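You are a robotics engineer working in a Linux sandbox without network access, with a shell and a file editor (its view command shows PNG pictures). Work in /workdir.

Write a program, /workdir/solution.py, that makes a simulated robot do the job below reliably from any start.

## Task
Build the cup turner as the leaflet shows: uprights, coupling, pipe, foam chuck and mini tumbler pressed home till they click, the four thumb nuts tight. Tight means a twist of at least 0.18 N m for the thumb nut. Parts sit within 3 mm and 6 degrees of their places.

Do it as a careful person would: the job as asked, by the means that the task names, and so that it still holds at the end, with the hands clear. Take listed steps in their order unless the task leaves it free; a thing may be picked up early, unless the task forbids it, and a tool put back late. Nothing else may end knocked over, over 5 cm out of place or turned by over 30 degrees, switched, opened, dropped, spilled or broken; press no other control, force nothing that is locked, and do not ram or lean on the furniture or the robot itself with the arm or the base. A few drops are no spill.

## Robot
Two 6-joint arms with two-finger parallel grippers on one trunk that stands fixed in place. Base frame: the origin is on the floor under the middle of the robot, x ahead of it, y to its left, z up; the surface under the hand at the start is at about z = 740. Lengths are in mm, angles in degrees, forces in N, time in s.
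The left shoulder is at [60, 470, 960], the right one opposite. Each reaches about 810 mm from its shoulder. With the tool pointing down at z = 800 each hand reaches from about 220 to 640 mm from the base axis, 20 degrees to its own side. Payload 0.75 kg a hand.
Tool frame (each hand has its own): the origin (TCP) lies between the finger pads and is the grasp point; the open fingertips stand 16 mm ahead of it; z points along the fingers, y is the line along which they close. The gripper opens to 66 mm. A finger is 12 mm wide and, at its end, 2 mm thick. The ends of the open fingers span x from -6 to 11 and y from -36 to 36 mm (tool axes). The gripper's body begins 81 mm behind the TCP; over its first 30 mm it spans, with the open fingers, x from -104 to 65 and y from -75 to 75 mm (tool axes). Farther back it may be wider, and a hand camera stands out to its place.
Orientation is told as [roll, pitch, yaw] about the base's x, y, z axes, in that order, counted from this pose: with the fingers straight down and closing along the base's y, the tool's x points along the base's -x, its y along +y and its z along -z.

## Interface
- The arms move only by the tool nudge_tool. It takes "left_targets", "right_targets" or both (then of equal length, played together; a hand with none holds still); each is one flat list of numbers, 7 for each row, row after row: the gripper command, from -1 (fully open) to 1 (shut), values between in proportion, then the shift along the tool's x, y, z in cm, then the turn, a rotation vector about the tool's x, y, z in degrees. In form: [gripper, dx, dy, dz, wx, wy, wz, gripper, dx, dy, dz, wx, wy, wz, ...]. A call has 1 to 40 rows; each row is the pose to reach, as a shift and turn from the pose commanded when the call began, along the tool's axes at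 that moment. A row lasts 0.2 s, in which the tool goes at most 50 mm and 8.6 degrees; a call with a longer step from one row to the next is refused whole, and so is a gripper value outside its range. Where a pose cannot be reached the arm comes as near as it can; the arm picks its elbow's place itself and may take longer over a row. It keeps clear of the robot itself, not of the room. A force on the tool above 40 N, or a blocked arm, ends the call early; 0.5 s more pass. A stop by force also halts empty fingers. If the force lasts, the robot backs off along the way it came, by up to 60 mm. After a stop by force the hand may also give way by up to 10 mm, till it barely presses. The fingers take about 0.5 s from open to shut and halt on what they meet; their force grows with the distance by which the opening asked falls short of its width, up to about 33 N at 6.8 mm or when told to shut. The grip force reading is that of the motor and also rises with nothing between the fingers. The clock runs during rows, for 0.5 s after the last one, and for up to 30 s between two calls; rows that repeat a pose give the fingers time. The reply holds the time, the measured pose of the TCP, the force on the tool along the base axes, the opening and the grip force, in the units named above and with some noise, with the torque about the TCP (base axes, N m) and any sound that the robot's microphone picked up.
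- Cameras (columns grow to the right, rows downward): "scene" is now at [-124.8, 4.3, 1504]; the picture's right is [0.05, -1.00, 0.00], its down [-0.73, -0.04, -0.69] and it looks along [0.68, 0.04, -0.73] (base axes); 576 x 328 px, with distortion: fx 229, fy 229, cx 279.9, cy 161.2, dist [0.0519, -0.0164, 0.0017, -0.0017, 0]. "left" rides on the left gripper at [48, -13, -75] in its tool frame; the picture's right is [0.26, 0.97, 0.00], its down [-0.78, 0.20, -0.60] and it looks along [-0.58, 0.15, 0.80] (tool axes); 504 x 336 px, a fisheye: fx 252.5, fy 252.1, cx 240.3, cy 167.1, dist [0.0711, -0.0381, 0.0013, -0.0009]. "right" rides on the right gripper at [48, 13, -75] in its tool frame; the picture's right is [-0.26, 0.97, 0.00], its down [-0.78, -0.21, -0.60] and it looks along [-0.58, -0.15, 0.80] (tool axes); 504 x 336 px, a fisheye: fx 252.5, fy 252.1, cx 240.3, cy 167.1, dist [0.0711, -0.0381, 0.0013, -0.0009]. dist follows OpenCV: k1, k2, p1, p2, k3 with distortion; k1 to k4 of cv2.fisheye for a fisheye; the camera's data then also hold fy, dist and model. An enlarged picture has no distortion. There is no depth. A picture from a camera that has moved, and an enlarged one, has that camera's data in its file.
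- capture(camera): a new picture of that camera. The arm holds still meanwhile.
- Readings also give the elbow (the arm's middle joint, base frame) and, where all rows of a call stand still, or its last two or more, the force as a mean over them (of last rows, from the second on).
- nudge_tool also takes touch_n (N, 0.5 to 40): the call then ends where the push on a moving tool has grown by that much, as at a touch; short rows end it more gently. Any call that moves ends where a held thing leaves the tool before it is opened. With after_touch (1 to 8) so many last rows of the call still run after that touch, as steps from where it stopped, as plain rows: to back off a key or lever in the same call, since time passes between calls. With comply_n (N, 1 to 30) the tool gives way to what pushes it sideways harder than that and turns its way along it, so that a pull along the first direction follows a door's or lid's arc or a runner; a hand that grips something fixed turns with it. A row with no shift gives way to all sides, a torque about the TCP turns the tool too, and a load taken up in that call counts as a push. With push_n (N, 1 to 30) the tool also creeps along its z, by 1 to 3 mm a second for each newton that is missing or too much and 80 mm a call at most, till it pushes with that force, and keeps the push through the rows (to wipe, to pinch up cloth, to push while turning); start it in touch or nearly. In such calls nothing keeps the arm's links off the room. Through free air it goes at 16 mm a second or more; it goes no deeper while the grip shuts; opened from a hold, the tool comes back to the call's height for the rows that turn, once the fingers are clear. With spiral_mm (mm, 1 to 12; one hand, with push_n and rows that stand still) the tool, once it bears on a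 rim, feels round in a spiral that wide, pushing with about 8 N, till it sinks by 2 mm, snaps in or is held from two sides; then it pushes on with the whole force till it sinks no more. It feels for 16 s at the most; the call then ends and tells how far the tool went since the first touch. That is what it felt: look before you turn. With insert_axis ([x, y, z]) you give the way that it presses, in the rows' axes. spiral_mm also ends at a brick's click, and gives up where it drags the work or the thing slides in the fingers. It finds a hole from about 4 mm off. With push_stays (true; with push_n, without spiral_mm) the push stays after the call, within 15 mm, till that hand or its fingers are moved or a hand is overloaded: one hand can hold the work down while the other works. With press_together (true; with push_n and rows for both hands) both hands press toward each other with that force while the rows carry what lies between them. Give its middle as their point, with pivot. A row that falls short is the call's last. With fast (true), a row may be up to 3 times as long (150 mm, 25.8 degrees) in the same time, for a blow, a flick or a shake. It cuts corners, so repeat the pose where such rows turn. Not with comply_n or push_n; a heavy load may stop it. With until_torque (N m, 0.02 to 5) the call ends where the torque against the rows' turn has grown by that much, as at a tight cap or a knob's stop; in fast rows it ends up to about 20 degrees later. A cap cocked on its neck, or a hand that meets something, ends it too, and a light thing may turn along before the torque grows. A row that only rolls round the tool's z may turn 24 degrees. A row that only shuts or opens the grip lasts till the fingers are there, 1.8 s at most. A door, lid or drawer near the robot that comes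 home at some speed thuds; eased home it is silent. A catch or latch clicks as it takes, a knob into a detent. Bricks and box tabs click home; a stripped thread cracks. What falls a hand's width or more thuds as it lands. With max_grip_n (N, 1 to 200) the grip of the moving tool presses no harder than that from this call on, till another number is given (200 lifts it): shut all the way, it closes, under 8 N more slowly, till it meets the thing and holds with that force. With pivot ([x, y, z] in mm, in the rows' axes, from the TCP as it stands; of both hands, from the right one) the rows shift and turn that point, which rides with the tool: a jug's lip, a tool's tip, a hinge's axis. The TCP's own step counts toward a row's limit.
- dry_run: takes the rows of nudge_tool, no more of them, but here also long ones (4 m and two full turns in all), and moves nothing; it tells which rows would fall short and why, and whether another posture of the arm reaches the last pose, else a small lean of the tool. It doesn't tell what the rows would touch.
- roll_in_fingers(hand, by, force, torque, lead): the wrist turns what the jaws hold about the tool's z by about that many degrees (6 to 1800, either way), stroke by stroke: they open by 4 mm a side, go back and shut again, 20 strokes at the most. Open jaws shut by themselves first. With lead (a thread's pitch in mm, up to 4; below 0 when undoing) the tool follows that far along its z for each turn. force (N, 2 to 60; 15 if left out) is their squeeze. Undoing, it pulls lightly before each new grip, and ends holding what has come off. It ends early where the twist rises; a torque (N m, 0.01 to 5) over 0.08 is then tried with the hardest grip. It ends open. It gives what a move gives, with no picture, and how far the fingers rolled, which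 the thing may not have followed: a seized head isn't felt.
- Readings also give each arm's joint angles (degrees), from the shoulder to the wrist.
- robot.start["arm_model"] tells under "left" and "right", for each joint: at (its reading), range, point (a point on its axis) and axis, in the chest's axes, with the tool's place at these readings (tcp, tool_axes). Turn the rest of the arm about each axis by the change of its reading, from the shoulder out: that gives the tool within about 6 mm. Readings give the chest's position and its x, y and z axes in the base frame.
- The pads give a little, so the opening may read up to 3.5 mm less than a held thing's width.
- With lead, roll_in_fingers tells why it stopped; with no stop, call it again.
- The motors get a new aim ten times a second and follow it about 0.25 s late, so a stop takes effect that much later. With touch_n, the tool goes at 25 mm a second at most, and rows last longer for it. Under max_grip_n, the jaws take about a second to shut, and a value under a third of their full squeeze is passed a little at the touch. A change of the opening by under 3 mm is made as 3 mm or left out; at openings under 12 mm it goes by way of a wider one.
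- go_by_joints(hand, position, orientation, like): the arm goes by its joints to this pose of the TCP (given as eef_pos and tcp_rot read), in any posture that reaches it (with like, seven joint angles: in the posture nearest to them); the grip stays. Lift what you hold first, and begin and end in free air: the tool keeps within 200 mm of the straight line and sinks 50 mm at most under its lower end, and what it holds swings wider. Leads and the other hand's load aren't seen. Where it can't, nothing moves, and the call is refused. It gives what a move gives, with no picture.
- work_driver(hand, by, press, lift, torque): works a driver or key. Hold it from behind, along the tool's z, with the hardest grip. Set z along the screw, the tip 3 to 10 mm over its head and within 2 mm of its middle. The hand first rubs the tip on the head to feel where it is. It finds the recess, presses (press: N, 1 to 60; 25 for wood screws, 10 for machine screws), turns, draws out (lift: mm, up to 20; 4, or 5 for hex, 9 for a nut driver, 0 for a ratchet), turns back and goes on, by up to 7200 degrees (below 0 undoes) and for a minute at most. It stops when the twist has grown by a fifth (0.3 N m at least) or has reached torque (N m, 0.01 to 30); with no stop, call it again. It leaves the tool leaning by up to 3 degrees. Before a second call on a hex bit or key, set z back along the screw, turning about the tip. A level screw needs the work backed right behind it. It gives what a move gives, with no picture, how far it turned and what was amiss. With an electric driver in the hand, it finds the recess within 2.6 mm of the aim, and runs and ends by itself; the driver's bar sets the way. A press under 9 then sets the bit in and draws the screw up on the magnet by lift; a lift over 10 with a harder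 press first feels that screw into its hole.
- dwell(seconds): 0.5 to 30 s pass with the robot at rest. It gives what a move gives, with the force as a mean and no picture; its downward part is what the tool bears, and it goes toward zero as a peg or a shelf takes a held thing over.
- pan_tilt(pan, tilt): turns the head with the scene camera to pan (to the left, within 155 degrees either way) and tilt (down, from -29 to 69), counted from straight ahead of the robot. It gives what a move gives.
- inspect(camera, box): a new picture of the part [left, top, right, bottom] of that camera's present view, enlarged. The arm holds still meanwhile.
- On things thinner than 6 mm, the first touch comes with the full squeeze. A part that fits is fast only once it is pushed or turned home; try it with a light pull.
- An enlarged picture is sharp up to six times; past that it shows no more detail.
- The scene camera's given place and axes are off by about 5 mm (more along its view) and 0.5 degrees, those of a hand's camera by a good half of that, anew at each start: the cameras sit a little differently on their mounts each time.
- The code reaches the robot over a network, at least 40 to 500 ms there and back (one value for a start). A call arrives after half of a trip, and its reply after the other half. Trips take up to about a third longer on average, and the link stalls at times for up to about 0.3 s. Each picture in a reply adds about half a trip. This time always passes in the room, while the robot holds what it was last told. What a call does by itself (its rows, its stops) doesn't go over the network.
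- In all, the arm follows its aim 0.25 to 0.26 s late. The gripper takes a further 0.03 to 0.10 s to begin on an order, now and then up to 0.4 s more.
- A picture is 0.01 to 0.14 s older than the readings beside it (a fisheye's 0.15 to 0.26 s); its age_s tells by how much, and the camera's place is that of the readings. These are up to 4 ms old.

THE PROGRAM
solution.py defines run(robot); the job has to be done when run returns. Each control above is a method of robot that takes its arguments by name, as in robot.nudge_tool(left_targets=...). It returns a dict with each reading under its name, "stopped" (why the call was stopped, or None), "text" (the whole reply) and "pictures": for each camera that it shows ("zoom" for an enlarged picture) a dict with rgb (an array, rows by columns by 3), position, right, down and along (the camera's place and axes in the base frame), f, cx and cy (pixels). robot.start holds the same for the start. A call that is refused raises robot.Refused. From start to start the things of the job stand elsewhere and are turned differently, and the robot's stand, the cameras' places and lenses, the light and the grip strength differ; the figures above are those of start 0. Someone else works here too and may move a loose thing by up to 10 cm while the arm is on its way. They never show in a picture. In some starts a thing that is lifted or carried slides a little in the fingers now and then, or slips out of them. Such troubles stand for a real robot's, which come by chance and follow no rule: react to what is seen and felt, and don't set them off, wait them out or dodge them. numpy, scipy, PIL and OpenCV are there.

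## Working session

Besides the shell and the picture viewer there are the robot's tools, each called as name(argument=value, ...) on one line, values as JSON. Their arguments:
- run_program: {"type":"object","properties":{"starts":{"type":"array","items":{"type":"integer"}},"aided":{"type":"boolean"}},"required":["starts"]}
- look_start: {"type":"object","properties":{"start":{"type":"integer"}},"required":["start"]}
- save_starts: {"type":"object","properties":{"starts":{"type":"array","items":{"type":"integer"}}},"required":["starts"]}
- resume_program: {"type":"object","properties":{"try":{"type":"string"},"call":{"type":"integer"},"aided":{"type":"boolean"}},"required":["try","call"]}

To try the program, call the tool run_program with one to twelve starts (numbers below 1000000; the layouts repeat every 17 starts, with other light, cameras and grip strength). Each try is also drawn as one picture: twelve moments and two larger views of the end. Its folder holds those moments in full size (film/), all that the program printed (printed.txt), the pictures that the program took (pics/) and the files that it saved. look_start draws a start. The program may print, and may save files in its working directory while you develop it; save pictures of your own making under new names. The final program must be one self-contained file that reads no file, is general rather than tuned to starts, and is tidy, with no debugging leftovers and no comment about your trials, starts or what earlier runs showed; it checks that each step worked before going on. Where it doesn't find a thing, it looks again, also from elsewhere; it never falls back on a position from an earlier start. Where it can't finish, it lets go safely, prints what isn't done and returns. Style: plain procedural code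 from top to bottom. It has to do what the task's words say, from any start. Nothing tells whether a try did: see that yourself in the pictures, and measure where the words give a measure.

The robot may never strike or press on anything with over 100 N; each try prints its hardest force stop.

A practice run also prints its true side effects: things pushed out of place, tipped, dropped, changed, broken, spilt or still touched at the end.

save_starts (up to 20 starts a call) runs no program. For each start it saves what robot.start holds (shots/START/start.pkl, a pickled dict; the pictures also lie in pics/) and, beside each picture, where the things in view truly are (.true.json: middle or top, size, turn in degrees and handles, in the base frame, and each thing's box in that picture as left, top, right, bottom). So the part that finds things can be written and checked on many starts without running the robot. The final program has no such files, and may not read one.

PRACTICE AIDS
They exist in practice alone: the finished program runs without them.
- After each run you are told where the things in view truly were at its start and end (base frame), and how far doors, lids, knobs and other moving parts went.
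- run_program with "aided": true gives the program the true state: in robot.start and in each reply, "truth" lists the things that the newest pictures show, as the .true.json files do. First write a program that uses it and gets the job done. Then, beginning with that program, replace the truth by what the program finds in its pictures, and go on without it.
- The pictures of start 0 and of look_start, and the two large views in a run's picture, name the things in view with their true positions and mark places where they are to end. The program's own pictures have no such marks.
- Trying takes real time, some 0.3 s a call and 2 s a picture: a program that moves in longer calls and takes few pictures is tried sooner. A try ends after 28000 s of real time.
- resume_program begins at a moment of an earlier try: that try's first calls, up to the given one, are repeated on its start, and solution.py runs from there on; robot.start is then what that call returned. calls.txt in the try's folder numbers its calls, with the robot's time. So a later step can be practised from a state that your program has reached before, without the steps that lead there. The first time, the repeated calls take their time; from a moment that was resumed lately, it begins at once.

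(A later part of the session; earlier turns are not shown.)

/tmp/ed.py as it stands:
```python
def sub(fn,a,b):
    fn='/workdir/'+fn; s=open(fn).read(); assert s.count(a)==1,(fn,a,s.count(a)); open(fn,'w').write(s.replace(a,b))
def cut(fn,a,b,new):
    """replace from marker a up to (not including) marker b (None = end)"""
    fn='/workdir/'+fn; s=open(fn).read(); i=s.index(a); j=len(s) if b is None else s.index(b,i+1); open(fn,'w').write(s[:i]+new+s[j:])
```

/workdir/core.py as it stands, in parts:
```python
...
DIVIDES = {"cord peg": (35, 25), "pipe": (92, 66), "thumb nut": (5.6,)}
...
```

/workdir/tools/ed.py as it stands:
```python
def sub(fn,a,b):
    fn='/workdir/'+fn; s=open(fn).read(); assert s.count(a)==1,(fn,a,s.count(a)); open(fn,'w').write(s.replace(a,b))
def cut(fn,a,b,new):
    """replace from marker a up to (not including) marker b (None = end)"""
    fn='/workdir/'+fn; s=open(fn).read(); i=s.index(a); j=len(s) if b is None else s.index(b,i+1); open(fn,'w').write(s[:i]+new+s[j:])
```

```bash
cd /workdir; cat src/i_grips.py src/j_handle.py
```

```text
# ---------------------------------------------------------------- choosing grips

STANDOFF = 45.0
LEEWAY = 0.6 + 0.25 * GRIPPER[:, 3]


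def grips_at(point, closing, width, depth, best, spread=180, firm=True, cost=0.0, pad=FINGER_X):
    """Grips that close along an axis at a point, with the fingertips some depth past it. They come from the best
    direction or up to spread degrees beside it; only firm ones will do for fitting the part."""
    grips = []
    for angle, side in itertools.product(range(-min(spread, 165), spread + 1, 15), SIDES):
        ahead = spin(closing, angle) @ best
        R = np.c_[np.cross(side * closing, ahead), side * closing, ahead]
        grips.append(dict(tool=pose(R, point - R @ [pad, 0, FINGER_TIP - depth]), width=width, firm=firm, cost=cost + abs(angle) / 60))
    return grips


def clamp_grips(half, height, beside):
    return (grips_at((0, 0, height - 5), X, 2 * half, 3, -Z, 60)
            + grips_at((0, beside, height / 2), X, 2 * half, 4, -Z, firm=False)
            + [grip for y in (beside, 42) for grip in grips_at((0, y, height / 2), Z, height, 4, -Y, 135, False)])


def upright_grips(half):
    return (grips_at((0, 0, 57), X, 2 * half, 3, -Z, 45) + grips_at((0, 28, 39), X, 2 * half, 4, -Y, firm=False)
            + grips_at((0, STUD_Y, AXIS_HEIGHT + 16), Y, 6, 5, -Z, 90, False, 1))


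def rod_grips(radius, places, depth, spread=45, **options):
    """Grips across a round part. Those from which the hand's camera faces its open end are better."""
    return [dict(grip, cost=grip["cost"] + 0.3 * k + 3 * (grip["tool"][2, 0] < 0))
            for k, z in enumerate(places) for grip in grips_at((0, 0, z), Y, 2 * radius, depth, X, spread, **options)]


GRIPS = {
    "base": [grip for x, s, (beside, deep) in itertools.product((PIPE_X, MOTOR_X), SIDES, ((0, 11), (-4, 7), (4, 7)))
             for grip in grips_at((x + beside, s * 47.7, BASE_TOP - deep), Y, 34.6, 0, -Z, 45, cost=abs(x) / 60 + abs(beside) / 2)]
            + grips_at((-150.7, 0, BASE_TOP - 10), X, 18.6, 2, -Z, 45, cost=3),
    "cord peg": grips_at((0, 0, 60), Y, 8, 8, -Z, 90) + grips_at((0, 0, 50), Y, 8, 2.5, X, 15, False, 1),
    "drip pan": grips_at((0, 0, 11), Y, 56, 2, -Z, 45) + grips_at((0, 0, 8), Y, 56, 2, Z, 45, False)
                + grips_at((42, 0, 9), Y, 56, 2, -X, 90, False),
    "motor upright": upright_grips(16),
    "pipe upright": upright_grips(10),
    "motor": grips_at((-14, 0, 11), Z, 22, 5, X, 45) + rod_grips(25, [11], 6, 180, firm=False),
    "motor clamp": clamp_grips(16, 36, 34),
    "pipe clamp": clamp_grips(10, 22, 24),
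    "washer": grips_at((0, 0, 1.5), Y, 16.4, 3.5, -Z, 15) + grips_at((0, 0, 1.5), Y, 16.4, 0.3, -Z, 0, cost=2),
    "thumb nut": grips_at((0, 0, 12), Y, 27, 5, -Z, 0, pad=0) + grips_at((0, 0, 12), Y, 27, 3, -Z, firm=False)
                 + grips_at((0, 0, 12), X, 31, 3, -Z, firm=False, cost=1) + grips_at((0, 0, 2), X, 16, 2.2, Z, 60, False, 1),
    "coupling": rod_grips(9, [12], 5) + rod_grips(7.5, [28], 3.5) + rod_grips(9, [12], 3, 180, firm=False),
    "pipe": rod_grips(13.3, [10], 6) + rod_grips(10.7, [122, 140, 100, 45], 6, firm=False),
    "foam chuck": rod_grips(22, [22], 7) + rod_grips(22, [20], 5, 180, firm=False),
    "tumbler": rod_grips(27, [56, 41], 7) + rod_grips(27, [63, 19], 5, 180, firm=False),
}


# Where along a part two hands can meet to hand it over.
DIVIDES = {"cord peg": (35, 25), "pipe": (92, 66), "thumb nut": (5.6,)}


def symmetries(kind):
    count = SYMMETRY.get(kind, 1)
    turns = turn(Z, np.arange(count) * 360 / count)
    return np.r_[turns, turns @ turn(X, 180, MODELS[kind]["middle"])] if kind in ("cord peg", "washer") else turns


def open_width(grip):
    return min(grip["width"] + 14, 66)


def fits_part(kind, grip):
    """Whether the open gripper can come to a grip without meeting the part itself."""
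    centres = apply(grip["tool"] @ shift(np.outer([0, 10, 20, 35], -Z)), gripper_points(open_width(grip)))
    return (distance(MODELS[kind], centres) - GRIPPER[:, 3] > 0.5 * LEEWAY).all()


GRIPS = {kind: [grip for grip in grips if fits_part(kind, grip)] for kind, grips in GRIPS.items()}


def tool_costs(hand, tools, openings, way_out, things, divide=None):
    """How awkward it is for a hand to come to each tool pose and leave by a way, or the reverse; infinite where it can't.
    Where two hands meet, each keeps to its side of y = divide."""
    costs = np.zeros(len(tools)) if divide is not None else (angle_between(tools[:, :3, 2], -Z) / 40) ** 2
    room, leeway = np.full(len(tools), 20.0), np.full(len(tools), 4.0)
    checks = [(0, 0), (STANDOFF, 0), (0, 1), (10, 0), (25, 0), (0, 0.01), (0, 0.25), (0, 0.6)]
    k = np.arange(len(tools))
    for back, out in checks:
        if len(k):
            room[k] = np.minimum(room[k], joint_room(joints_for(hand, shift(out * way_out) @ tools[k] @ shift(0, 0, -back))))
            k = k[room[k] > 0]
    for back, out in checks:
        points = GRIPPER[:, :3] + GRIPPER[:, 4:] * Y * (openings[k, None, None] - 10 * bool(out))
        centres = apply(shift(out * way_out) @ tools[k] @ shift(0, 0, -back), points)
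        gap = gaps(centres, GRIPPER[:, 3], things, 20)
        if divide is not None:
            gap = np.minimum(gap, np.sign(SHOULDERS[hand][1]) * (centres[..., 1] - divide) - GRIPPER[:, 3])
        leeway[k] = np.minimum(leeway[k], (gap / LEEWAY).min(1, initial=4))
        k = k[leeway[k] > 0.9]
    costs[k] += 4 / leeway[k] - 1 + 12 / (room[k] + 3)
    return np.where(np.isin(np.arange(len(tools)), k), costs, np.inf)


def grip_costs(hand, thing, grips, place):
    """For each grip, the least cost of it with the thing at a place, and the tool's pose for that."""
    tools = place["pose"] @ symmetries(thing["kind"]) @ np.array([grip["tool"] for grip in grips])[:, None]
    openings = np.repeat([open_width(grip) for grip in grips], tools.shape[1])
    flat = tools.reshape(-1, 4, 4)
    costs = tool_costs(hand, flat, openings, place["way out"], standing_things(thing), place.get("divide"))
    costs = (costs + np.abs(joints_for(hand, flat) - joints(hand)).max(1) / 300).reshape(tools.shape[:2])
    return costs.min(1) + [grip["cost"] / 2 for grip in grips], tools[np.arange(len(grips)), costs.argmin(1)]


def free_spots(thing):
    """Level places on the table or the base with room for a thing: for both hands, for each, and some more of each sort."""
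    base, size = the("base"), np.sort(MODELS[thing["kind"]]["high"] - MODELS[thing["kind"]]["low"])[-1] / 2
    grid = np.array(list(itertools.product(np.arange(world["front"] + size + 20, 700, 12), np.arange(-500, 600, 12), [world["table"]])))
    if size < 20:
        grid = np.r_[grid, apply(base["pose"], list(itertools.product(range(-100, 150, 8), (-52, 52), [BASE_TOP])))]
    things = standing_things(thing)
    ring = np.c_[arc((0, 0), size + 2, 0, 330, 12), np.full(12, 6.0)]
    grid = grid[gaps(grid[:, None] + np.r_[ring, ring * [0.5, 0.5, 1]], 0, things, 10).min(1) > 3]
    heights = np.array([30, 60, 100, 140.0])
    room = gaps(grid[:, None] + heights[:, None] * Z, 0.5 * heights + 5, things, 20).min(1)
    reaches = np.array([norm((grid - SHOULDERS[hand])[:, :2]) for hand in HANDS]).T
    spots = []
    for limits in ((540, 660), (430, 2000), (2000, 430), (560, 560), (680, 540)) * 3 * bool(len(grid)):
        crowding = np.sum([norm(grid - spot) < 30 for spot in spots], 0)
        spots.append(grid[np.argmin(np.maximum(reaches - limits, 0).max(1) - 2 * room + 1e3 * crowding + 0.02 * reaches.sum(1))])
    return spots


def stopovers(thing):
    """Places where a thing can change grips, in lots of rising effort: in the air between the hands, or set down."""
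    kind, model = thing["kind"], MODELS[thing["kind"]]
    if kind in DIVIDES:
        yield [{"pose": shift(world["front"] + inward, 0, world["table"] + 200) @ turn(X, a) @ shift(0, 0, -z), "way out": 10 * Z,
                "divide": 0, "cost": 3 - inward / 30} for inward in (90, 40, -10) for a in (90, -90) for z in DIVIDES[kind]]
    spots = free_spots(thing)
    for rests, some in ((RESTS[kind][:1], spots[:5]), (RESTS[kind][1:], spots[:3]), (RESTS[kind][:1], spots[5:])):
        lot = []
        for spot, R in itertools.product(some, rest_orientations(kind, 30, rests)):
            low = apply(R, model["hull"] - model["middle"])[:, 2].min()
            lot.append(dict(pose=shift(spot - low * Z) @ R @ shift(-model["middle"]), cost=1, **{"way out": 25 * Z}))
        yield lot


def plan(thing, seat):
    """The next leg of the best way to bring a thing to its seat: a hand, its grip, and the place and tool pose
    at which that hand takes the thing or, if it holds it already, to which it brings it."""
    holder = next((hand for hand in HANDS if arms[hand]["held"] is thing), None)
    grips = GRIPS[thing["kind"]] + ([dict(thing["grip"], tool=inverse(thing["in hand"]))] if holder else [])
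    unfit = np.where([grip["firm"] for grip in grips], 0, np.inf)
    here = thing.get("stopover") or {"pose": thing["pose"], "way out": thing.get("way out", 25 * Z)}
    places, costs, tools = [], [], []
    for lot in itertools.chain([[here, seat]], stopovers(thing)):
        for place in lot:
            options = [grip_costs(hand, thing, grips, place) for hand in HANDS]
            places.append(place), costs.append([option[0] for option in options]), tools.append([option[1] for option in options])
        reach = np.array(costs)
        bring = np.full(reach.shape, np.inf)
        bring[1] = reach[1] + unfit
        for _ in range(4):
            take = (reach + bring.min(0))[..., :len(GRIPS[thing["kind"]])]
            for k, place in enumerate(places[2:], 2):
                onward = take[k].min(1)
                bring[k] = reach[k] + 6 + place["cost"] + (onward[::-1, None] if "divide" in place else onward.min())
        if holder and "divide" not in here:
            h = HANDS.index(holder)
            k = bring[:, h, -1].argmin()
            if np.isfinite(bring[k, h, -1]):
                return holder, grips[-1], places[k], tools[k][h][-1]
        else:
            take[0, [hand == holder for hand in HANDS]] = np.inf
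            h, g = np.unravel_index(take[0].argmin(), take[0].shape)
            if np.isfinite(take[0, h, g]):
                return HANDS[h], grips[g], here, tools[0][h][g]
    raise OutOfReach(f"no grip on the {thing['kind']} leads to its place")


# ---------------------------------------------------------------- handling things

SOFT_GRIPS = {"foam chuck": 36.0}       # the opening to ask for, where the full squeeze would flatten a thing


def level(T):
    return shift(*T[:2, 3], world["table"]) @ turn(Z, heading(T))


def missed(thing, how="is not where it was"):
    thing["misses"].append(middle_of(thing))
    return Lost(f"the {thing['kind']} {how}", thing)


def fit_base(view, doubt=2.0):
    """The pose of the base, with all that is on it, as a view shows it. Where it was found again, a poorer fit will do."""
    base, fits = the("base"), []
    for spread in (doubt, 4 * doubt):
        fits.append(fit_near([aimed_at(view, base, *mounted())], model_of(base), level(base["pose"]),
                             doubt_of((spread, spread, 1.5), (0.4, 0.4, spread / 2.5))))
        if fits[-1]["score"] > 0.42:
            break
    best = max(fits, key=merit)
    if best["score"] < (0.25 if misses_near(base, middle_of(base)) or best["surprise"] < 4 and best is fits[0] else 0.4):
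        raise missed(base)
    return best["pose"]


def look_at(hand, thing):
    """Tells from the hand's camera how a loose thing lies."""
    model, middle = MODELS[thing["kind"]], middle_of(thing)
    if thing["kind"] == "base":
        put(thing, fit_base(snap(hand, around(apply(tool_pose(hand), (STANDOFF + 25) * Z), 100)), 3))
        return
    view = snap(hand, outline_of(model, thing["pose"], 12))
    fit = fit_near([aimed_at(view, thing)], model, thing["pose"], thing["doubt"] + doubt_of((2.5, 2.5, 1.0), 1))
    if "stopover" not in thing and (fit["score"] < 0.45 or not thing["sure"]):
        fit = search(view, thing, middle, 15, dict(fit, surprise=fit["surprise"] - 12 * thing["sure"]))
    if fit["score"] < (0.24 if misses_near(thing, middle) or "stopover" in thing else 0.33):
        raise missed(thing)
    thing.update(pose=fit["pose"], doubt=fit["doubt"], sure=True)


def fit_held(hand, views):
    """Tells how the held thing sits in the fingers. It is taken to have slid only if that explains the views much better."""
    thing, tool = arms[hand]["held"], tool_pose(hand)
    pinch = np.cross(middle_of(thing) - apply(tool, [FINGER_X, 0, FINGER_TIP - 4]), tool[:3, 1])
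    swing = np.r_[-np.radians(pinch), tool[:3, 1]]
    best = dict(score=0.2)
    for slip, gain, enough in ((1, 0, 1), (4, 0.1, 0.6), (9, 0.15, 0.4)):
        if best["score"] < enough:
            doubt = doubt_of((1.2 * slip, 0.3, 1.2 * slip), (0.8, 0.3, 0.8), tool) + np.outer(swing, swing) * (2 * slip) ** 2
            fit = fit_near([aimed_at(view, thing) for view in views], MODELS[thing["kind"]], thing["pose"], doubt)
            best = fit if fit["score"] > best["score"] + gain else best
    if "pose" in best:
        thing.update({"pose": best["pose"], "in hand": inverse(tool) @ best["pose"]})


def holds(hand, kind, grip):
    """Whether the shut fingers stand as far apart as the grip should keep them."""
    return grip["width"] / 2 < arms[hand]["opening"] < grip["width"] + 4 and arms[hand]["squeeze"] > 1.2


def check_hold(hand):
    thing = arms[hand]["held"]
    if not holds(hand, thing["kind"], thing["grip"]):
        arms[hand]["held"] = None
        thing.pop("stopover", None)
        raise Lost(f"the {thing['kind']} slipped out", thing)


def let_go(hand):
    """Opens the fingers a little and draws them back."""
    width, arms[hand]["held"] = arms[hand]["gripped"], None
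    set_opening(hand, min(width + 10, 66))
    glide(hand, tool_pose(hand) @ shift(0, 0, -STANDOFF), 80)


def take(hand, thing, grip, tool, way_out):
    """Looks at a thing from just before a grip and takes it. Where it lies other than thought, it is only looked at."""
    G = inverse(thing["pose"]) @ tool
    arms[hand]["grip"] = 1 - open_width(grip) / 33
    travel(hand, tool @ shift(0, 0, -STANDOFF))
    look_at(hand, thing)
    tools = thing["pose"] @ symmetries(thing["kind"]) @ G
    steps = np.array([step_between(tool, T, np.zeros(3)) for T in tools])
    best = np.argmin(norm(steps))
    if norm(steps[best, :3]) > 12 or norm(steps[best, 3:]) > 14:
        return
    tool = tools[best]
    settle(hand, tool @ shift(0, 0, -18), TIP, tool[:3, 2], 1.5, 3)
    glide(hand, tool, 50)
    settle(hand, tool, TIP, tool[:3, 2], 1.0, 1.0)
    miss = to_vector(inverse(tool_pose(hand)) @ tool)
    set_opening(hand, SOFT_GRIPS.get(thing["kind"], 0))
    if not holds(hand, thing["kind"], grip):
        set_opening(hand, open_width(grip))
        glide(hand, tool @ shift(0, 0, -STANDOFF))
        raise missed(thing, "was missed by the fingers")
    thing.update({"grip": grip, "in hand": from_vector(miss * [1, 0, 1, 0, 1, 0]) @ inverse(tool) @ thing["pose"]})
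    arms[hand].update(held=thing, gripped=grip["width"])
    thing.pop("seat", None)
    if thing.pop("stopover", None):
        let_go(other(hand))
    elif way_out.any():
        glide(hand, shift(way_out) @ tool_pose(hand), 50)
        check_hold(hand)
    thing.pop("way out", None)


def set_down(hand, place, tool):
    """Brings the held thing to a stopover: holds it out for the other hand, or stands it on the ground."""
    thing = arms[hand]["held"]
    goal = tool @ thing["in hand"]
    travel(hand, shift(place["way out"]) @ tool)
    check_hold(hand)
    fit_held(hand, [snap(hand, outline_of(MODELS[thing["kind"]], thing["pose"], 6))])
    if "divide" in place:
        thing.update(stopover=dict(place, pose=thing["pose"]), doubt=doubt_of(2, 1))
        return
    tool = goal @ inverse(thing["in hand"])
    settle(hand, shift(4 * Z) @ tool, apply(thing["in hand"], MODELS[thing["kind"]]["middle"]), Z, 1.5, 1.2)
    glide(hand, shift(-Z) @ tool, 20, False)
    let_go(hand)
    thing.update(doubt=doubt_of((1.5, 1.5, 0.5), 3))


def put_away(hand):
    """Sets down what a hand holds, wherever there is room for it."""
    thing = arms[hand]["held"]
    for place in itertools.chain.from_iterable(stopovers(thing)) if thing else ():
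        (cost,), (tool,) = grip_costs(hand, thing, [dict(thing["grip"], tool=inverse(thing["in hand"]))], place)
        if np.isfinite(cost) and "divide" not in place:
            thing.pop("stopover", None)
            set_down(hand, place, tool)
            return


def bring(thing, seat):
    """Gets a thing into a hand with a grip that fits its seat; gives the hand and its pose at the seat."""
    for _ in range(14):
        hand, grip, place, tool = plan(thing, seat)
        if "stopover" not in thing:
            make_room(hand)
        if place is seat:
            return hand, tool
        if arms[hand]["held"] is thing:
            set_down(hand, place, tool)
        else:
            take(hand, thing, grip, tool, place["way out"])
    raise Setback(f"the {thing['kind']} could not be brought to its place")


def make_room(hand):
    if not arms[other(hand)]["held"]:
        park(other(hand))
```

```bash
cd /workdir; cat src/k_base.py src/l_fit.py; cat tools/fake.py
```

```text
# ---------------------------------------------------------------- sliding the base to where both hands reach it

# Distances from a shoulder that are easy and just possible for fitting a part, and the cost of handing it over.
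REACHES = {"thumb nut": (535, 570, 1), "washer": (550, 615, 20), "cord peg": (570, 720, 3), "pipe": (570, 700, 3)}
SLIDING_COST = 5.0
BASE_RIM = np.array([(x, y, 5.0) for x in np.linspace(-160, 160, 23) for y in np.linspace(-65, 65, 9) if abs(x) == 160 or abs(y) == 65])


def on_table(x, y, angle):
    x, y, angle = np.broadcast_arrays(x, y, angle)
    return pose(spin(Z, angle), np.stack([x, y, np.full(x.shape, world["table"])], -1))


def crowding(places):
    """How much the base would be in the way of other things at each of some places; parts matter less than the rest."""
    things = standing_things(the("base"), *mounted())
    fixed = [thing for thing in things if thing["kind"] in ("leaflet", *TRAYS)]
    rim = apply(places, BASE_RIM)
    return sum(weight * (12 - gaps(rim, 0, some, 12, False).min(-1)) for weight, some in ((4, fixed), (1, things)))


def reach_cost(seat, places):
    """How awkward a seat is to reach with the base at each of some places, for the hand beside the part's tray or the other one."""
    kind = seat["kind"]
    easy, farthest, handover = REACHES.get(kind, (560, 680, 20))
    costs = []
    for hand in HANDS:
        away = norm((apply(places @ seat["place"], MODELS[kind]["middle"] * (kind != "pipe" or hand == "right")) - SHOULDERS[hand])[:, :2])
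        costs.append(7 * (np.maximum(away - easy, 0) / (farthest - easy)) ** 2 + 20 * (away > farthest)
                     + handover * all(kind != stocked for stocked, _ in TRAYS[hand + " tray"]))
    shunned = [20 * (norm(places[:, :2, 3] - spot) < 20) for spot in seat["shunned"]]
    return np.min(costs, 0) + np.sum(shunned, 0)


def station(seats):
    """Where the base is best for the first of the seats still to fill, given that sliding it is an effort too.
    It stands across the robot, with its motor end on the left."""
    x, y = np.array(list(itertools.product(world["front"] + np.arange(62, 140, 8), np.arange(-200, 300, 6)))).T
    places = np.r_[[the("base")["pose"]], on_table(x, y, -90)]
    crowded = crowding(places)
    drawbacks = 0.1 * crowded + 20 * (crowded > 35)
    drawbacks[0] = min(drawbacks[0], 0.3) + 50 * (abs(wrapped(heading(places[0]) + 90)) > 8 or places[0, 0, 3] < world["front"] + 50)
    total = np.zeros(len(places))
    for seat in reversed(seats):
        total = reach_cost(seat, places) + drawbacks + 0.002 * places[:, 0, 3] + np.minimum(total, total.min() + SLIDING_COST)
    return places[np.argmin(total + SLIDING_COST * (np.arange(len(places)) > 0))]


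def base_route(goal):
    """Places that lead the base to its goal: it slides, turns where there is room, and slides again."""
    start = the("base")["pose"]
    angle = wrapped(heading(goal) - heading(start))
    ends = np.array([[*start[:2, 3], heading(start)], [*goal[:2, 3], heading(start)]])
    routes = []
    for by in (angle, angle - 360 * np.sign(angle)):
        last = ends[1] + [0, 0, by]
        routes.append([ends[0], last])
        for x, y in itertools.product(goal[0, 3] + np.arange(0, 151, 50), goal[1, 3] + np.arange(-90, 91, 30)):
            routes.append([ends[0], [x, y, ends[0, 2]], [x, y, last[2]], last])
    paths = [np.vstack([np.linspace(a, b, int(norm(np.subtract(b, a) * [1, 1, 2]) / 12) + 2) for a, b in itertools.pairwise(route)]) for route in routes]
    costs = [len(path) + crowding(on_table(*path.T)).sum() for path in paths]
    return on_table(*paths[np.argmin(costs)].T)


def base_grips():
    """Grips on the walls of the base's mortises, on the uprights that stand in it and on the clamps that are screwed to them."""
    nuts = sum(part["kind"] == "thumb nut" for part in mounted())
    fast = ["motor upright", "pipe upright"] + ["motor clamp", "pipe clamp"][:nuts // 2]
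    return GRIPS["base"] + [dict(grip, tool=part["on base"] @ grip["tool"]) for part in mounted() if part["kind"] in fast
                            for grip in GRIPS[part["kind"]] if grip["firm"]]


def reachable_count(hand, tools):
    """How many of the tool poses, from the first on, an arm can pass through in one go."""
    q = joints_for(hand, tools)
    fine = (joint_room(q) > 2) & np.r_[True, np.abs(np.diff(q, axis=0)).max(1) < 25]
    fine &= arm_gaps(hand, q, 40, standing_things(the("base"), *mounted()), None, 6).min(1) > 3
    return np.argmin(np.r_[fine, False])


def move_base(seats):
    base = the("base")
    if base["lost"]:
        raise Setback("the base was not found")
    for _ in range(8):
        goal = station(seats)
        if norm(step_between(base["pose"], goal, np.zeros(3))) < 1:
            return
        for hand in HANDS:
            put_away(hand)
        route, grips, options = base_route(goal), base_grips(), []
        tools = np.array([grip["tool"] for grip in grips])
        for hand in HANDS:
            costs = tool_costs(hand, base["pose"] @ tools, np.array([open_width(grip) for grip in grips]), np.zeros(3), standing_things(base))
            options += [(cost + grip["cost"] - 30 * reachable_count(hand, route @ grip["tool"]) / len(route), hand, grip)
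                        for cost, grip in zip(costs, grips) if np.isfinite(cost)]
        if not options:
            raise Setback("no hand reaches the base")
        _, hand, grip = min(options, key=lambda option: option[0])
        make_room(hand)
        take(hand, base, grip, base["pose"] @ grip["tool"], np.zeros(3))
        if arms[hand]["held"]:
            tools = shift(Z * (len(mounted()) < 4)) @ route @ inverse(base["in hand"])
            follow(hand, np.vstack([joints(hand), joints_for(hand, tools[1:reachable_count(hand, tools)])]), 110, False)
            relax(hand)
            let_go(hand)
            look_at(hand, base)
    raise Setback("the base could not be brought within reach")


# ---------------------------------------------------------------- fitting parts

AXIS_Z = BASE_TOP + AXIS_HEIGHT
DOWNWARD, ENDWISE = -Z, -X
HOLDING_DOWN, TIGHT = 20.0, 0.33
BRACING_SPOTS = [(MOTOR_X, 0, AXIS_Z + 36)] + [(x, s * 52, BASE_TOP) for x in (-151, 90, 120, 152) for s in SIDES]


def seat_pose(seat):
    return the("base")["pose"] @ seat["place"]


def seat_way(seat):
    return the("base")["pose"][:3, :3] @ seat["way"]


def seated(thing, seat):
    """Of the poses in which a thing sits in its seat, the one nearest to its own."""
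    options = seat_pose(seat) @ symmetries(thing["kind"])
    best = options[norm(to_vector(options @ inverse(thing["pose"]))[:, 3:]).argmin()]
    if SYMMETRY.get(thing["kind"], 1) > 2:
        return pose(aligning(thing["pose"][:3, 2], best[:3, 2])[:3, :3] @ thing["pose"][:3, :3], best[:3, 3])
    return best


def way_out_of(seat):
    return -(seat["depth"] + 2.5 - seat["short"]) * seat_way(seat) + 14 * Z


def entered(thing, seat):
    """Whether a thing is past the mouth of its seat."""
    miss, way = step_between(thing["pose"], seated(thing, seat), np.zeros(3)), seat_way(seat)
    return -8 < miss[:3] @ way < seat["depth"] - 1 and norm(np.cross(miss[:3], way)) < 4 and norm(miss[3:]) < 10


def clicks_owed():
    """How many of the push fits on the base have not clicked, or have popped out since."""
    return sum(part["seat"]["click"] for part in mounted()) - world["clicks"] + world["pops"]


def look_at_seat(hand, seat):
    """Tells how the held thing stands to its seat. For long things the scene camera helps."""
    thing = arms[hand]["held"]
    model = MODELS[thing["kind"]]
    points = np.r_[outline_of(model, thing["pose"], 5), around(seat_pose(seat)[:3, 3] - seat["depth"] * seat_way(seat), 50)]
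    views = [snap(hand, points)]
    put(the("base"), fit_base(views[0]))
    if model["radius"] > 50:
        view = snap("scene", np.r_[points, outline_of(MODELS["base"], the("base")["pose"], 0)])
        views.append(dict(view, camera=the("base")["pose"] @ inverse(fit_base(view)) @ view["camera"]))
    fit_held(hand, views)


def line_up(hand, seat):
    """Brings the held thing to the mouth of its seat; gives the tool's pose at the seat and the tool's point that leads."""
    thing = arms[hand]["held"]
    inside, taken = entered(thing, seat), thing["in hand"]
    for _ in range(4):
        check_hold(hand)
        look_at_seat(hand, seat)
        way, askew = seat_way(seat), turn(the("base")["pose"][:3, 1], -seat["lean"], seat_pose(seat)[:3, 3])
        goal = askew @ seated(thing, seat) @ inverse(thing["in hand"])
        mouth, lead = shift(-(seat["depth"] + 2.5) * way) @ goal, apply(inverse(goal), seat_pose(seat)[:3, 3])
        miss = step_between(tool_pose(hand), mouth, lead)
        slid = norm(step_between(taken, thing["in hand"], MODELS[thing["kind"]]["middle"]) * [1, 1, 1, 0.6, 0.6, 0.6]) > 5
        if slid and np.isinf(tool_costs(hand, goal[None], np.array([open_width(thing["grip"])]), way_out_of(seat), standing_things())[0]):
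            raise Setback(f"the {thing['kind']} has slid in the fingers")
        if inside or norm(np.cross(miss[:3], way)) < 1.5 * seat["play"] and abs(miss[:3] @ way) < 3 and norm(miss[3:]) < 2:
            break
        if norm(miss[:2]) > 5 or norm(miss[3:]) > 5:
            glide(hand, shift(8 * Z) @ mouth, 60)
        settle(hand, mouth, lead, way, seat["play"], 1.8)
    return goal, lead


def push_through(hand, path, lead, force, helper):
    """Goes through rows of joint angles while the leading point pushes with a force. A helping hand pushes back."""
    aims = aims_for(hand, path)[0] + strain(hand, lead, force)
    aims = {hand: np.vstack([aims, aims[-1]])}
    if helper and force.any():
        aims[helper] = [push_aim(helper, TIP, -0.7 * force - HOLDING_DOWN * Z)]
    send(aims)


def work_in(hand, seat, goal, lead, helper):
    """Goes along the seat's way in short steps till the part is down or clicks. Where it is held up, it pushes harder,
    and at the mouth it feels round. Gives the distance left."""
    way, force, stuck, held = seat_way(seat), 0, False, arms[hand]["held"]
    end, most = (-8, 28) if seat["click"] else (seat["short"], 8)
    left = step_between(tool_pose(hand), goal, lead)[:3] @ way
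    while left > end and force <= most and -arms[hand]["force"] @ way < 33 and clicks_owed() > -bool(held):
        stride = 2.5 if stuck else 10 if 13 < left < seat["depth"] - 5 and force <= 4 else 5
        target = shift(-max(left - stride, min(end - 3, left - 2)) * way) @ goal
        push_through(hand, paced(hand, straight_line(hand, tool_pose(hand), target), 30), lead, force * way, helper)
        before, left = left, step_between(tool_pose(hand), goal, lead)[:3] @ way
        stuck = before - left < 0.3 * stride
        force += 4 * stuck
        if stuck and held and left > max(seat["depth"] - 5, end) and force <= 16:
            ring = np.c_[arc((0, 0), min(1 + force / 4, 4), 0, 396, 12), np.zeros(12)] @ aligning(Z, way)[:3, :3].T
            push_through(hand, joints_for(hand, shift(np.r_[ring, [0 * way]] + (1 - left) * way) @ goal), lead, force * way, helper)
            left = step_between(tool_pose(hand), goal, lead)[:3] @ way
    send({hand: [resting_aim(hand, joints(hand))] * 2 for hand in (hand, helper or hand)})
    return left


def screw_on(hand):
    """Runs the gripped nut down in strokes of the wrist, then tightens it in short steps till the wrist bears enough twist."""
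    arm = arms[hand]
    down = arm["read"][5] < 130 and roll(hand, 20, 0, 6, until_torque=0.1)
    for _ in range(28):
        if arm["read"][5] > (150 if down else 100):
            roll(hand, -60 if down else -60 * ((arm["read"][5] + 165) // 60), 41)
        if not down:
            down = roll(hand, 150 - arm["read"][5], 0, until_torque=0.1)
            continue
        roll(hand, np.clip(100 * (TIGHT + arm["twist"]), 4, 10), 0, 4)
        if -arm["twist"] > TIGHT:
            return
    raise Setback("the thumb nut does not get tight")


def poise(hand, spots, way, beside):
    """Brings shut fingers before one of some spots of the build, the first if it can, clear of the other arm in some postures.
    Gives the tool's pose with its tip on the spot."""
    tools = shift(apply(the("base")["pose"], spots))[:, None] @ leaning_tools() @ shift(-TIP)
    costs = (np.minimum(np.arange(len(spots)), 1)[:, None] + angle_between(tools[..., :3, 2], -Z) / 30).ravel()
    tools = tools.reshape(-1, 4, 4)
    q = joints_for(hand, shift(-7 * way) @ tools)
    k = np.flatnonzero(np.minimum(joint_room(q), joint_room(joints_for(hand, shift(-20 * way) @ tools))) > 4)
    room = np.min([(arm_gaps(hand, q[k], 0, standing_things(), None, 25, posture) / np.r_[LEEWAY, [8] * 7]).min(1, initial=3)
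                   for posture in beside], 0) if len(k) else [0]
    if max(room) < 0.9:
        raise OutOfReach(f"the {hand} hand finds no place to press on")
    tool = tools[k[np.argmin(costs[k] + np.abs(q[k] - joints(hand)).max(1) / 200 + 6 / np.maximum(room, 1e-3))]]
    arms[hand]["grip"] = 0.95
    travel(hand, shift(-20 * way) @ tool)
    return tool


def hold_down(hand, beside):
    glide(hand, shift(-2 * Z) @ poise(hand, BRACING_SPOTS, -Z, beside), 30, False)
    for share in (0.4, 1):
        send({hand: [push_aim(hand, TIP, -share * HOLDING_DOWN * Z)] * 2})


def nearer_hand(point):
    return min(HANDS, key=lambda hand: norm((point - SHOULDERS[hand])[:2]))


def press_home(seat):
    """Presses with the fingertips on what stands out farthest over a push fit."""
    way, spots = seat_way(seat), []
    for aside in (0 * Y, 31 * Y, -31 * Y) if seat["way"] is DOWNWARD else (0 * Z, 9 * Z):
        line = seat["place"][:3, 3] + aside - np.outer(np.arange(260, 0, -0.5), seat["way"])
        spots.append(line[np.argmax(gaps(apply(the("base")["pose"], line), 0, mounted(), 2, False) < 0)])
    hand = nearer_hand(apply(the("base")["pose"], spots[0]))
    helper = other(hand) if seat["way"] is ENDWISE else None
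    make_room(hand)
    tool = poise(hand, spots, way, [joints(other(hand))])
    if helper:
        hold_down(helper, [joints(hand), joints_for(hand, tool)])
    work_in(hand, dict(seat, depth=0), shift(min(seat["depth"] / 3, 12) * way) @ tool, TIP, helper)
    glide(hand, shift(-20 * way) @ tool, 50)
    if helper:
        glide(helper, shift(30 * Z) @ tool_pose(helper))


def attach(thing, T):
    thing["on base"] = inverse(the("base")["pose"]) @ T
    put(the("base"), the("base")["pose"])


def fit_part(thing, seat):
    """Brings a thing into its seat and lets go; a nut is screwed tight first."""
    hand, tool = bring(thing, {"pose": shift(-seat["short"] * seat_way(seat)) @ seat_pose(seat), "way out": way_out_of(seat)})
    before = shift(way_out_of(seat)) @ tool
    if not entered(thing, seat):
        travel(hand, before)
    helper = other(hand) if seat["way"] is ENDWISE else None
    if helper:
        hold_down(helper, joints_for(hand, np.array([tool, before])))
    goal, lead = line_up(hand, seat)
    left = work_in(hand, seat, goal, lead, helper)
    check_hold(hand)
    clicked = clicks_owed() < 0
    if not clicked and left > max(seat["short"] + 5, 0.4 * seat["depth"]):
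        glide(hand, shift(-(seat["depth"] + 6) * seat_way(seat)) @ goal, 40)
        raise Setback(f"the {thing['kind']} did not go in")
    arms[hand]["held"] = None
    thing.update(seat=seat, slack=thing["kind"] == "thumb nut")
    attach(thing, shift(-max(left, 3) * seat_way(seat) * (seat["click"] and not clicked)) @ seated(thing, seat))
    if thing["slack"]:
        screw_on(hand)
        thing["slack"] = False
    let_go(hand)
    if helper:
        glide(helper, shift(30 * Z) @ tool_pose(helper))


def look_in_seat(thing, seat):
    """Fits a thing that was let go in its seat: from where the hand is and, if it isn't seen there, from two more sides."""
    model, way, sights, best = MODELS[thing["kind"]], seat_way(seat), [], dict(NO_FIT, pose=thing["pose"])
    hand = min(HANDS, key=lambda hand: norm(tool_pose(hand)[:3, 3] - middle_of(thing)))
    for again in range(3):
        if again or norm(tool_pose(hand)[:3, 3] - middle_of(thing)) > model["radius"] + 90:
            hand = nearer_hand(middle_of(thing))
            make_room(hand)
            T, q = viewpoints(hand, middle_of(thing), 170 + model["radius"], 25)
            along = (T @ arms[hand]["mount"])[:, :3, 2]
            novelty = np.min([np.minimum(angle_between(along, sight), 40) for sight in [way, *sights]], 0)
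            travel(hand, T[np.argmax(novelty - np.abs(q - joints(hand)).max(1) / 10)])
        view = snap(hand, outline_of(model, thing["pose"], 40))
        sights.append(view["camera"][:3, 2])
        put(the("base"), fit_base(view))
        doubt = doubt_of((0.7, 0.7, 2.5), (2, 2, 20 if thing["kind"] == "thumb nut" else 2), aligning(Z, way))
        fit = fit_near([aimed_at(view, thing)], model, seated(thing, seat), doubt)
        miss = step_between(seated(thing, seat), fit["pose"], model["middle"])
        if fit["score"] > 0.27 and miss[:3] @ way > -2.6 and norm(np.cross(miss[:3], way)) < 2.6 and norm(miss[3:]) < 5:
            return dict(fit, pose=shift(-(miss[:3] @ way) * way) @ fit["pose"], sits=True)
        best = max(best, fit, key=merit)
    return dict(best, sits=False)


def spare(seat):
    """The part for a seat: the one that is there or in a hand already, else the one that has given the least trouble."""
    parts = [thing for thing in world["things"] if thing["kind"] == seat["kind"] and thing.get("seat", seat) is seat]
    return min(parts, key=lambda part: ("seat" not in part, all(arm["held"] is not part for arm in arms.values()), part["lost"], len(part["misses"])))


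def mount(seat):
    """Fits the part of a seat and checks it. If it is not home, it is left to be taken again."""
    thing = spare(seat)
    for needed in (thing, the("base")):
        if needed["lost"]:
            raise Setback(f"the {needed['kind']} was not found")
    if "on base" not in thing:
        fit_part(thing, seat)
    for push_fit in [seat] * seat["click"] + [part["seat"] for part in mounted() if part["seat"]["click"]][:3]:
        if clicks_owed() > 0:
            press_home(push_fit)
    if seat["click"] and clicks_owed() <= 0:
        attach(thing, seated(thing, seat))
        return
    fit = look_in_seat(thing, seat)
    if fit["sits"] and not seat["click"] and not thing["slack"]:
        attach(thing, fit["pose"])
        return
    del thing["on base"]
    threaded = thing["kind"] == "thumb nut" and entered(dict(thing, pose=fit["pose"]), seat)
    thing.update({"pose": fit["pose"], "doubt": doubt_of(2, 2), "way out": -(seat["depth"] + 6) * seat_way(seat) * (not threaded)})
    raise Setback(f"the {thing['kind']} is not home") if fit["score"] > 0.27 else missed(thing)
"""kinematic dry run of the whole job on all layouts: fake.py layouts..."""
import sys; sys.path.insert(0,'/workdir')
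import dev, core as S, numpy as np, time, traceback
from scipy.spatial.transform import Rotation
OFF={0:(-12,10),1:(0,0),2:(-11,2),3:(0,-50),4:(46,-86),5:(100,50),6:(0,-44),7:(100,-100),8:(50,0),9:(0,-50),10:(0,0),11:(100,50),12:(50,-50),13:(150,50),14:(50,-150),15:(0,0),16:(50,-90)}
BASE={0:(481,73,-114),1:(459,58,15),2:(455,74,14),3:(449,-3,-13),4:(539,2,104),5:(532,120,-91),6:(462,27,-154),7:(527,-2,63),8:(483,56,-151),9:(481,89,-15),10:(468,58,163),11:(578,138,147),12:(502,38,-119),13:(591,186,148),14:(562,-108,-90),15:(449,60,146),16:(451,-10,-110)}
class R:
    class Refused(Exception): pass
    def __init__(s):
        s.cmd={h:S.pose(S.DOWN,[220,.85*S.SHOULDERS[h][1],1100]) for h in S.HANDS}; s.w=dict.fromkeys(S.HANDS,66.); s.t=0; s.width=dict.fromkeys(S.HANDS,0); s.n=0; s.pics=0
    def reply(s):
        r=dict(text='',stopped=None,t=s.t)
        for h in S.HANDS:
            q=S.joints_for(h,s.cmd[h]); T=S.arm_poses(h,q+S.friction_band(h,q)[0])[0]
            r.update({h+'_eef_pos':T[:3,3],h+'_tcp_rot':Rotation.from_matrix(T[:3,:3]@S.DOWN).as_euler('xyz',degrees=True),h+'_gripper_width':s.w[h],h+'_grip_force':30,h+'_force':[0,0,0],h+'_wrist_torque':np.zeros(3)})
        return r
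    def nudge_tool(s,**k):
        for h in S.HANDS:
            if h+'_targets' in k:
                a=np.reshape(k[h+'_targets'],(-1,7)); n=len(a); s.cmd[h]=s.cmd[h]@S.from_vector(np.r_[a[-1,1:4]*10,a[-1,4:]]); s.w[h]=33*(1-a[-1,0])
                if a[-1,0]==1: s.w[h]=s.width[h]
        s.t+=.2*n+1; s.n+=1; return s.reply()
def setup(L,disorder=True):
    dx,dy=OFF[L]; r=R(); S.world.clear(); S.world.update(robot=r,table=740.,front=250.+dx,wall=409+dy+340.,things=[],clicks=0,pops=0)
    for h in S.HANDS: S.arms[h]=dict(offsets=np.zeros(6),friction=np.zeros(6)+.03,grip=-1.,held=None,mount=S.pose(np.array([[.26*(1 if h=='left' else -1),.97,0],[-.78,.2*(1 if h=='left' else -1),-.6],[-.58,.15*(1 if h=='left' else -1),.8]]).T,[48,-13 if h=='left' else 13,-75]))
    S.take_readings(r.reply())
    for h in S.HANDS: S.forget_aim(h)
    S.new_thing('base',S.on_table(*BASE[L])); S.new_thing('leaflet',S.on_table(665+dx,170+dy,0))
    for k,y in (('left tray',409),('right tray',-258)):
        T=S.on_table(443+dx,y+dy,-90); S.new_thing(k,T)
        for kind,p in S.TRAYS[k]: S.new_thing(kind,T@p)
    def lay(th,x,y,up,a):
        m=S.MODELS[th['kind']]; th['pose']=None; th['pose']=S.let_down(th['kind'],S.shift(x,y,800)@S.turn(S.Z,a)@S.aligning(np.array(up,float),S.Z)@S.shift(-m['middle']),-S.Z)
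    nuts=[t for t in S.world['things'] if t['kind']=='thumb nut']
    if disorder:
        if L in (0,3,9,10,12,16): lay(nuts[0],306+dx,-135+dy,(0,.81,.59),40*L)
        if L in (13,15): lay(nuts[1],300+dx,-215+dy,(0,0,-1),40*L)
        if L in (7,8): lay(S.the('motor upright'),*{7:(641,524,(1,0,0),-130),8:(578,612,(1,0,0),88)}[L])
        if L in (10,14): lay(S.the('motor upright'),*{10:(594,492,(0,0,1),55),14:(644,353,(0,0,1),11)}[L])
        if L==14: lay(S.the('pipe clamp'),318,304,(1,0,0),0)
    return r
def stub():
    def snap(c,p): S.world['robot'].t+=1; S.world['robot'].pics+=1; return dict(camera=np.eye(4),name=c)
    S.search=lambda v,th,*a:dict(pose=th['pose'],score=.8,doubt=S.doubt_of(.3,.3),surprise=0)
    S.snap=snap; S.aimed_at=lambda v,*a:v
    S.fit_near=lambda v,m,T,d:dict(pose=T,score=.8,doubt=S.doubt_of(.3,.3),surprise=0)
    tk=S.take
    def take(h,th,g,*a): S.world['robot'].width[h]=g['width']; tk(h,th,g,*a)
    S.take=take
    wi=S.work_in
    def work_in(h,seat,*a): r=wi(h,dict(seat,click=False),*a); S.world['clicks']+=seat['click']; return r
    S.work_in=work_in
    S.push_aim=lambda h,p,f:S.resting_aim(h,S.joints(h))
    S.friction_band=lambda h,q:(0*q,0*q)
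    if hasattr(S,'screw_on'): S.screw_on=lambda h:setattr(S.world['robot'],'t',S.world['robot'].t+70)
    pl=S.plan
    def plan(th,seat):
        r=pl(th,seat); h,g,p,T=r; legs.append(h[0].upper()+('>' if S.arms[h]['held'] is th else '<')+('seat' if p is seat else 'air' if 'divide' in p else 'stop' if 'cost' in p else '')+'%.0f'%S.angle_between(T[:3,2],-S.Z)); return r
    S.plan=plan
legs=[]
if __name__=='__main__':
    stub()
    for L in map(int,sys.argv[1:]):
        r=setup(L); t0=time.process_time(); out=[]
        try:
            for seat in S.SEATS: seat['shunned']=[]
            for k,seat in enumerate(S.SEATS):
                for attempt in range(3):
                    legs.clear(); b=S.the('base')['pose'][:2,3].round()
                    try: S.next_step(S.SEATS[k:]); ok=True
                    except S.OutOfReach as e:
                        ok=False; legs.append('OUT '+str(e))
                    if S.norm(b-S.the('base')['pose'][:2,3])>3: out.append('BASE %s'%S.the('base')['pose'][:2,3].round())
                    if legs[:]!=['L<0','L>seat0'] and legs!=['R<0','R>seat0']: out.append(seat['kind']+' '+' '.join(legs))
                    if ok: break
                else: raise S.Setback('gave up')
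        except S.Setback as e: out.append(f'FAILED {legs} {e} '+' '.join(f.name for f in traceback.extract_tb(e.__traceback__)))
        print(L,'t %.0f calls %d pics %d cpu %.0f'%(r.t,r.n,r.pics,time.process_time()-t0),' | '.join(out),flush=True)
```

```bash
cd /workdir; cp tools/ed.py /tmp/ed.py; cat > /tmp/e1.py <<'E'
from ed import *
sub('src/i_grips.py','''    if kind in DIVIDES:
''','''    if kind in DIVIDES and (kind != "thumb nut" or thing["pose"][2, 2] < 0.9):
''')
E
PYTHONPATH=/tmp python /tmp/e1.py; ./build.sh; cp core.py solution.py; (python tools/fake.py 13 5 > /tmp/f1.txt 2>&1 &  python tools/fake.py 8 12 > /tmp/f2.txt 2>&1; wait); cat /tmp/f1.txt /tmp/f2.txt; nproc
```

```text
13 t 782 calls 248 pics 69 cpu 92 BASE [462. 142.] | cord peg R<0 R>air90 L<air90 L>seat0 | cord peg R<0 R>air90 L<air90 L>seat0 | drip pan R<30 R>seat30 | motor upright L<30 L>stop30 L<0 L>seat0 | pipe upright L<15 L>seat15 | motor L<30 L>seat0 | thumb nut R<15 R>stop15 L<0 L>seat0 | thumb nut R<0 R>air90 L<air90 L>seat0 | pipe OUT no grip on the pipe leads to its place | BASE [462. 166.] | pipe OUT no grip on the pipe leads to its place | BASE [486. 172.] | pipe OUT no grip on the pipe leads to its place | FAILED ['OUT no grip on the pipe leads to its place'] gave up <module>
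5 t 1347 calls 430 pics 110 cpu 74 BASE [412.  82.] | cord peg R<0 R>air90 L<air90 L>seat0 | cord peg R<45 R>seat45 | drip pan R<15 R>seat15 | pipe upright L<15 L>seat15 | motor L<15 L>seat0 | thumb nut R<0 R>stop0 L<15 L>stop15 L<0 L>seat0 | thumb nut R<0 R>stop0 L<15 L>stop15 L<0 L>seat0 | pipe R<21 R>air15 L<air15 L>seat0 | thumb nut R<0 R>stop0 L<15 L>stop15 L<0 L>seat0 | thumb nut R<0 R>stop0 L<15 L>stop15 L<0 L>seat0 | foam chuck R<15 R>seat15 | tumbler R<15 R>seat15
8 t 1312 calls 419 pics 108 cpu 64 BASE [362.  46.] | cord peg R<30 R>seat30 | cord peg R<15 R>seat15 | motor upright L<30 L>stop60 L<0 L>seat0 | thumb nut R<0 R>stop0 L<15 L>stop15 L<0 L>seat0 | thumb nut R<0 R>stop0 L<15 L>stop15 L<0 L>seat0 | pipe R<33 R>seat30 | thumb nut R<0 R>stop0 L<15 L>stop15 L<0 L>seat0 | thumb nut R<0 R>stop0 L<15 L>stop15 L<0 L>seat0
12 t 1285 calls 409 pics 106 cpu 59 BASE [362.  46.] | cord peg R<30 R>seat30 | cord peg R<15 R>seat15 | motor L<15 L>seat0 | thumb nut R<31 R>stop30 L<15 L>stop15 L<0 L>seat0 | thumb nut R<0 R>stop0 L<15 L>stop15 L<0 L>seat0 | pipe R<33 R>seat30 | thumb nut R<0 R>stop0 L<15 L>stop15 L<0 L>seat0 | thumb nut R<0 R>stop0 L<15 L>stop15 L<0 L>seat0
2
```

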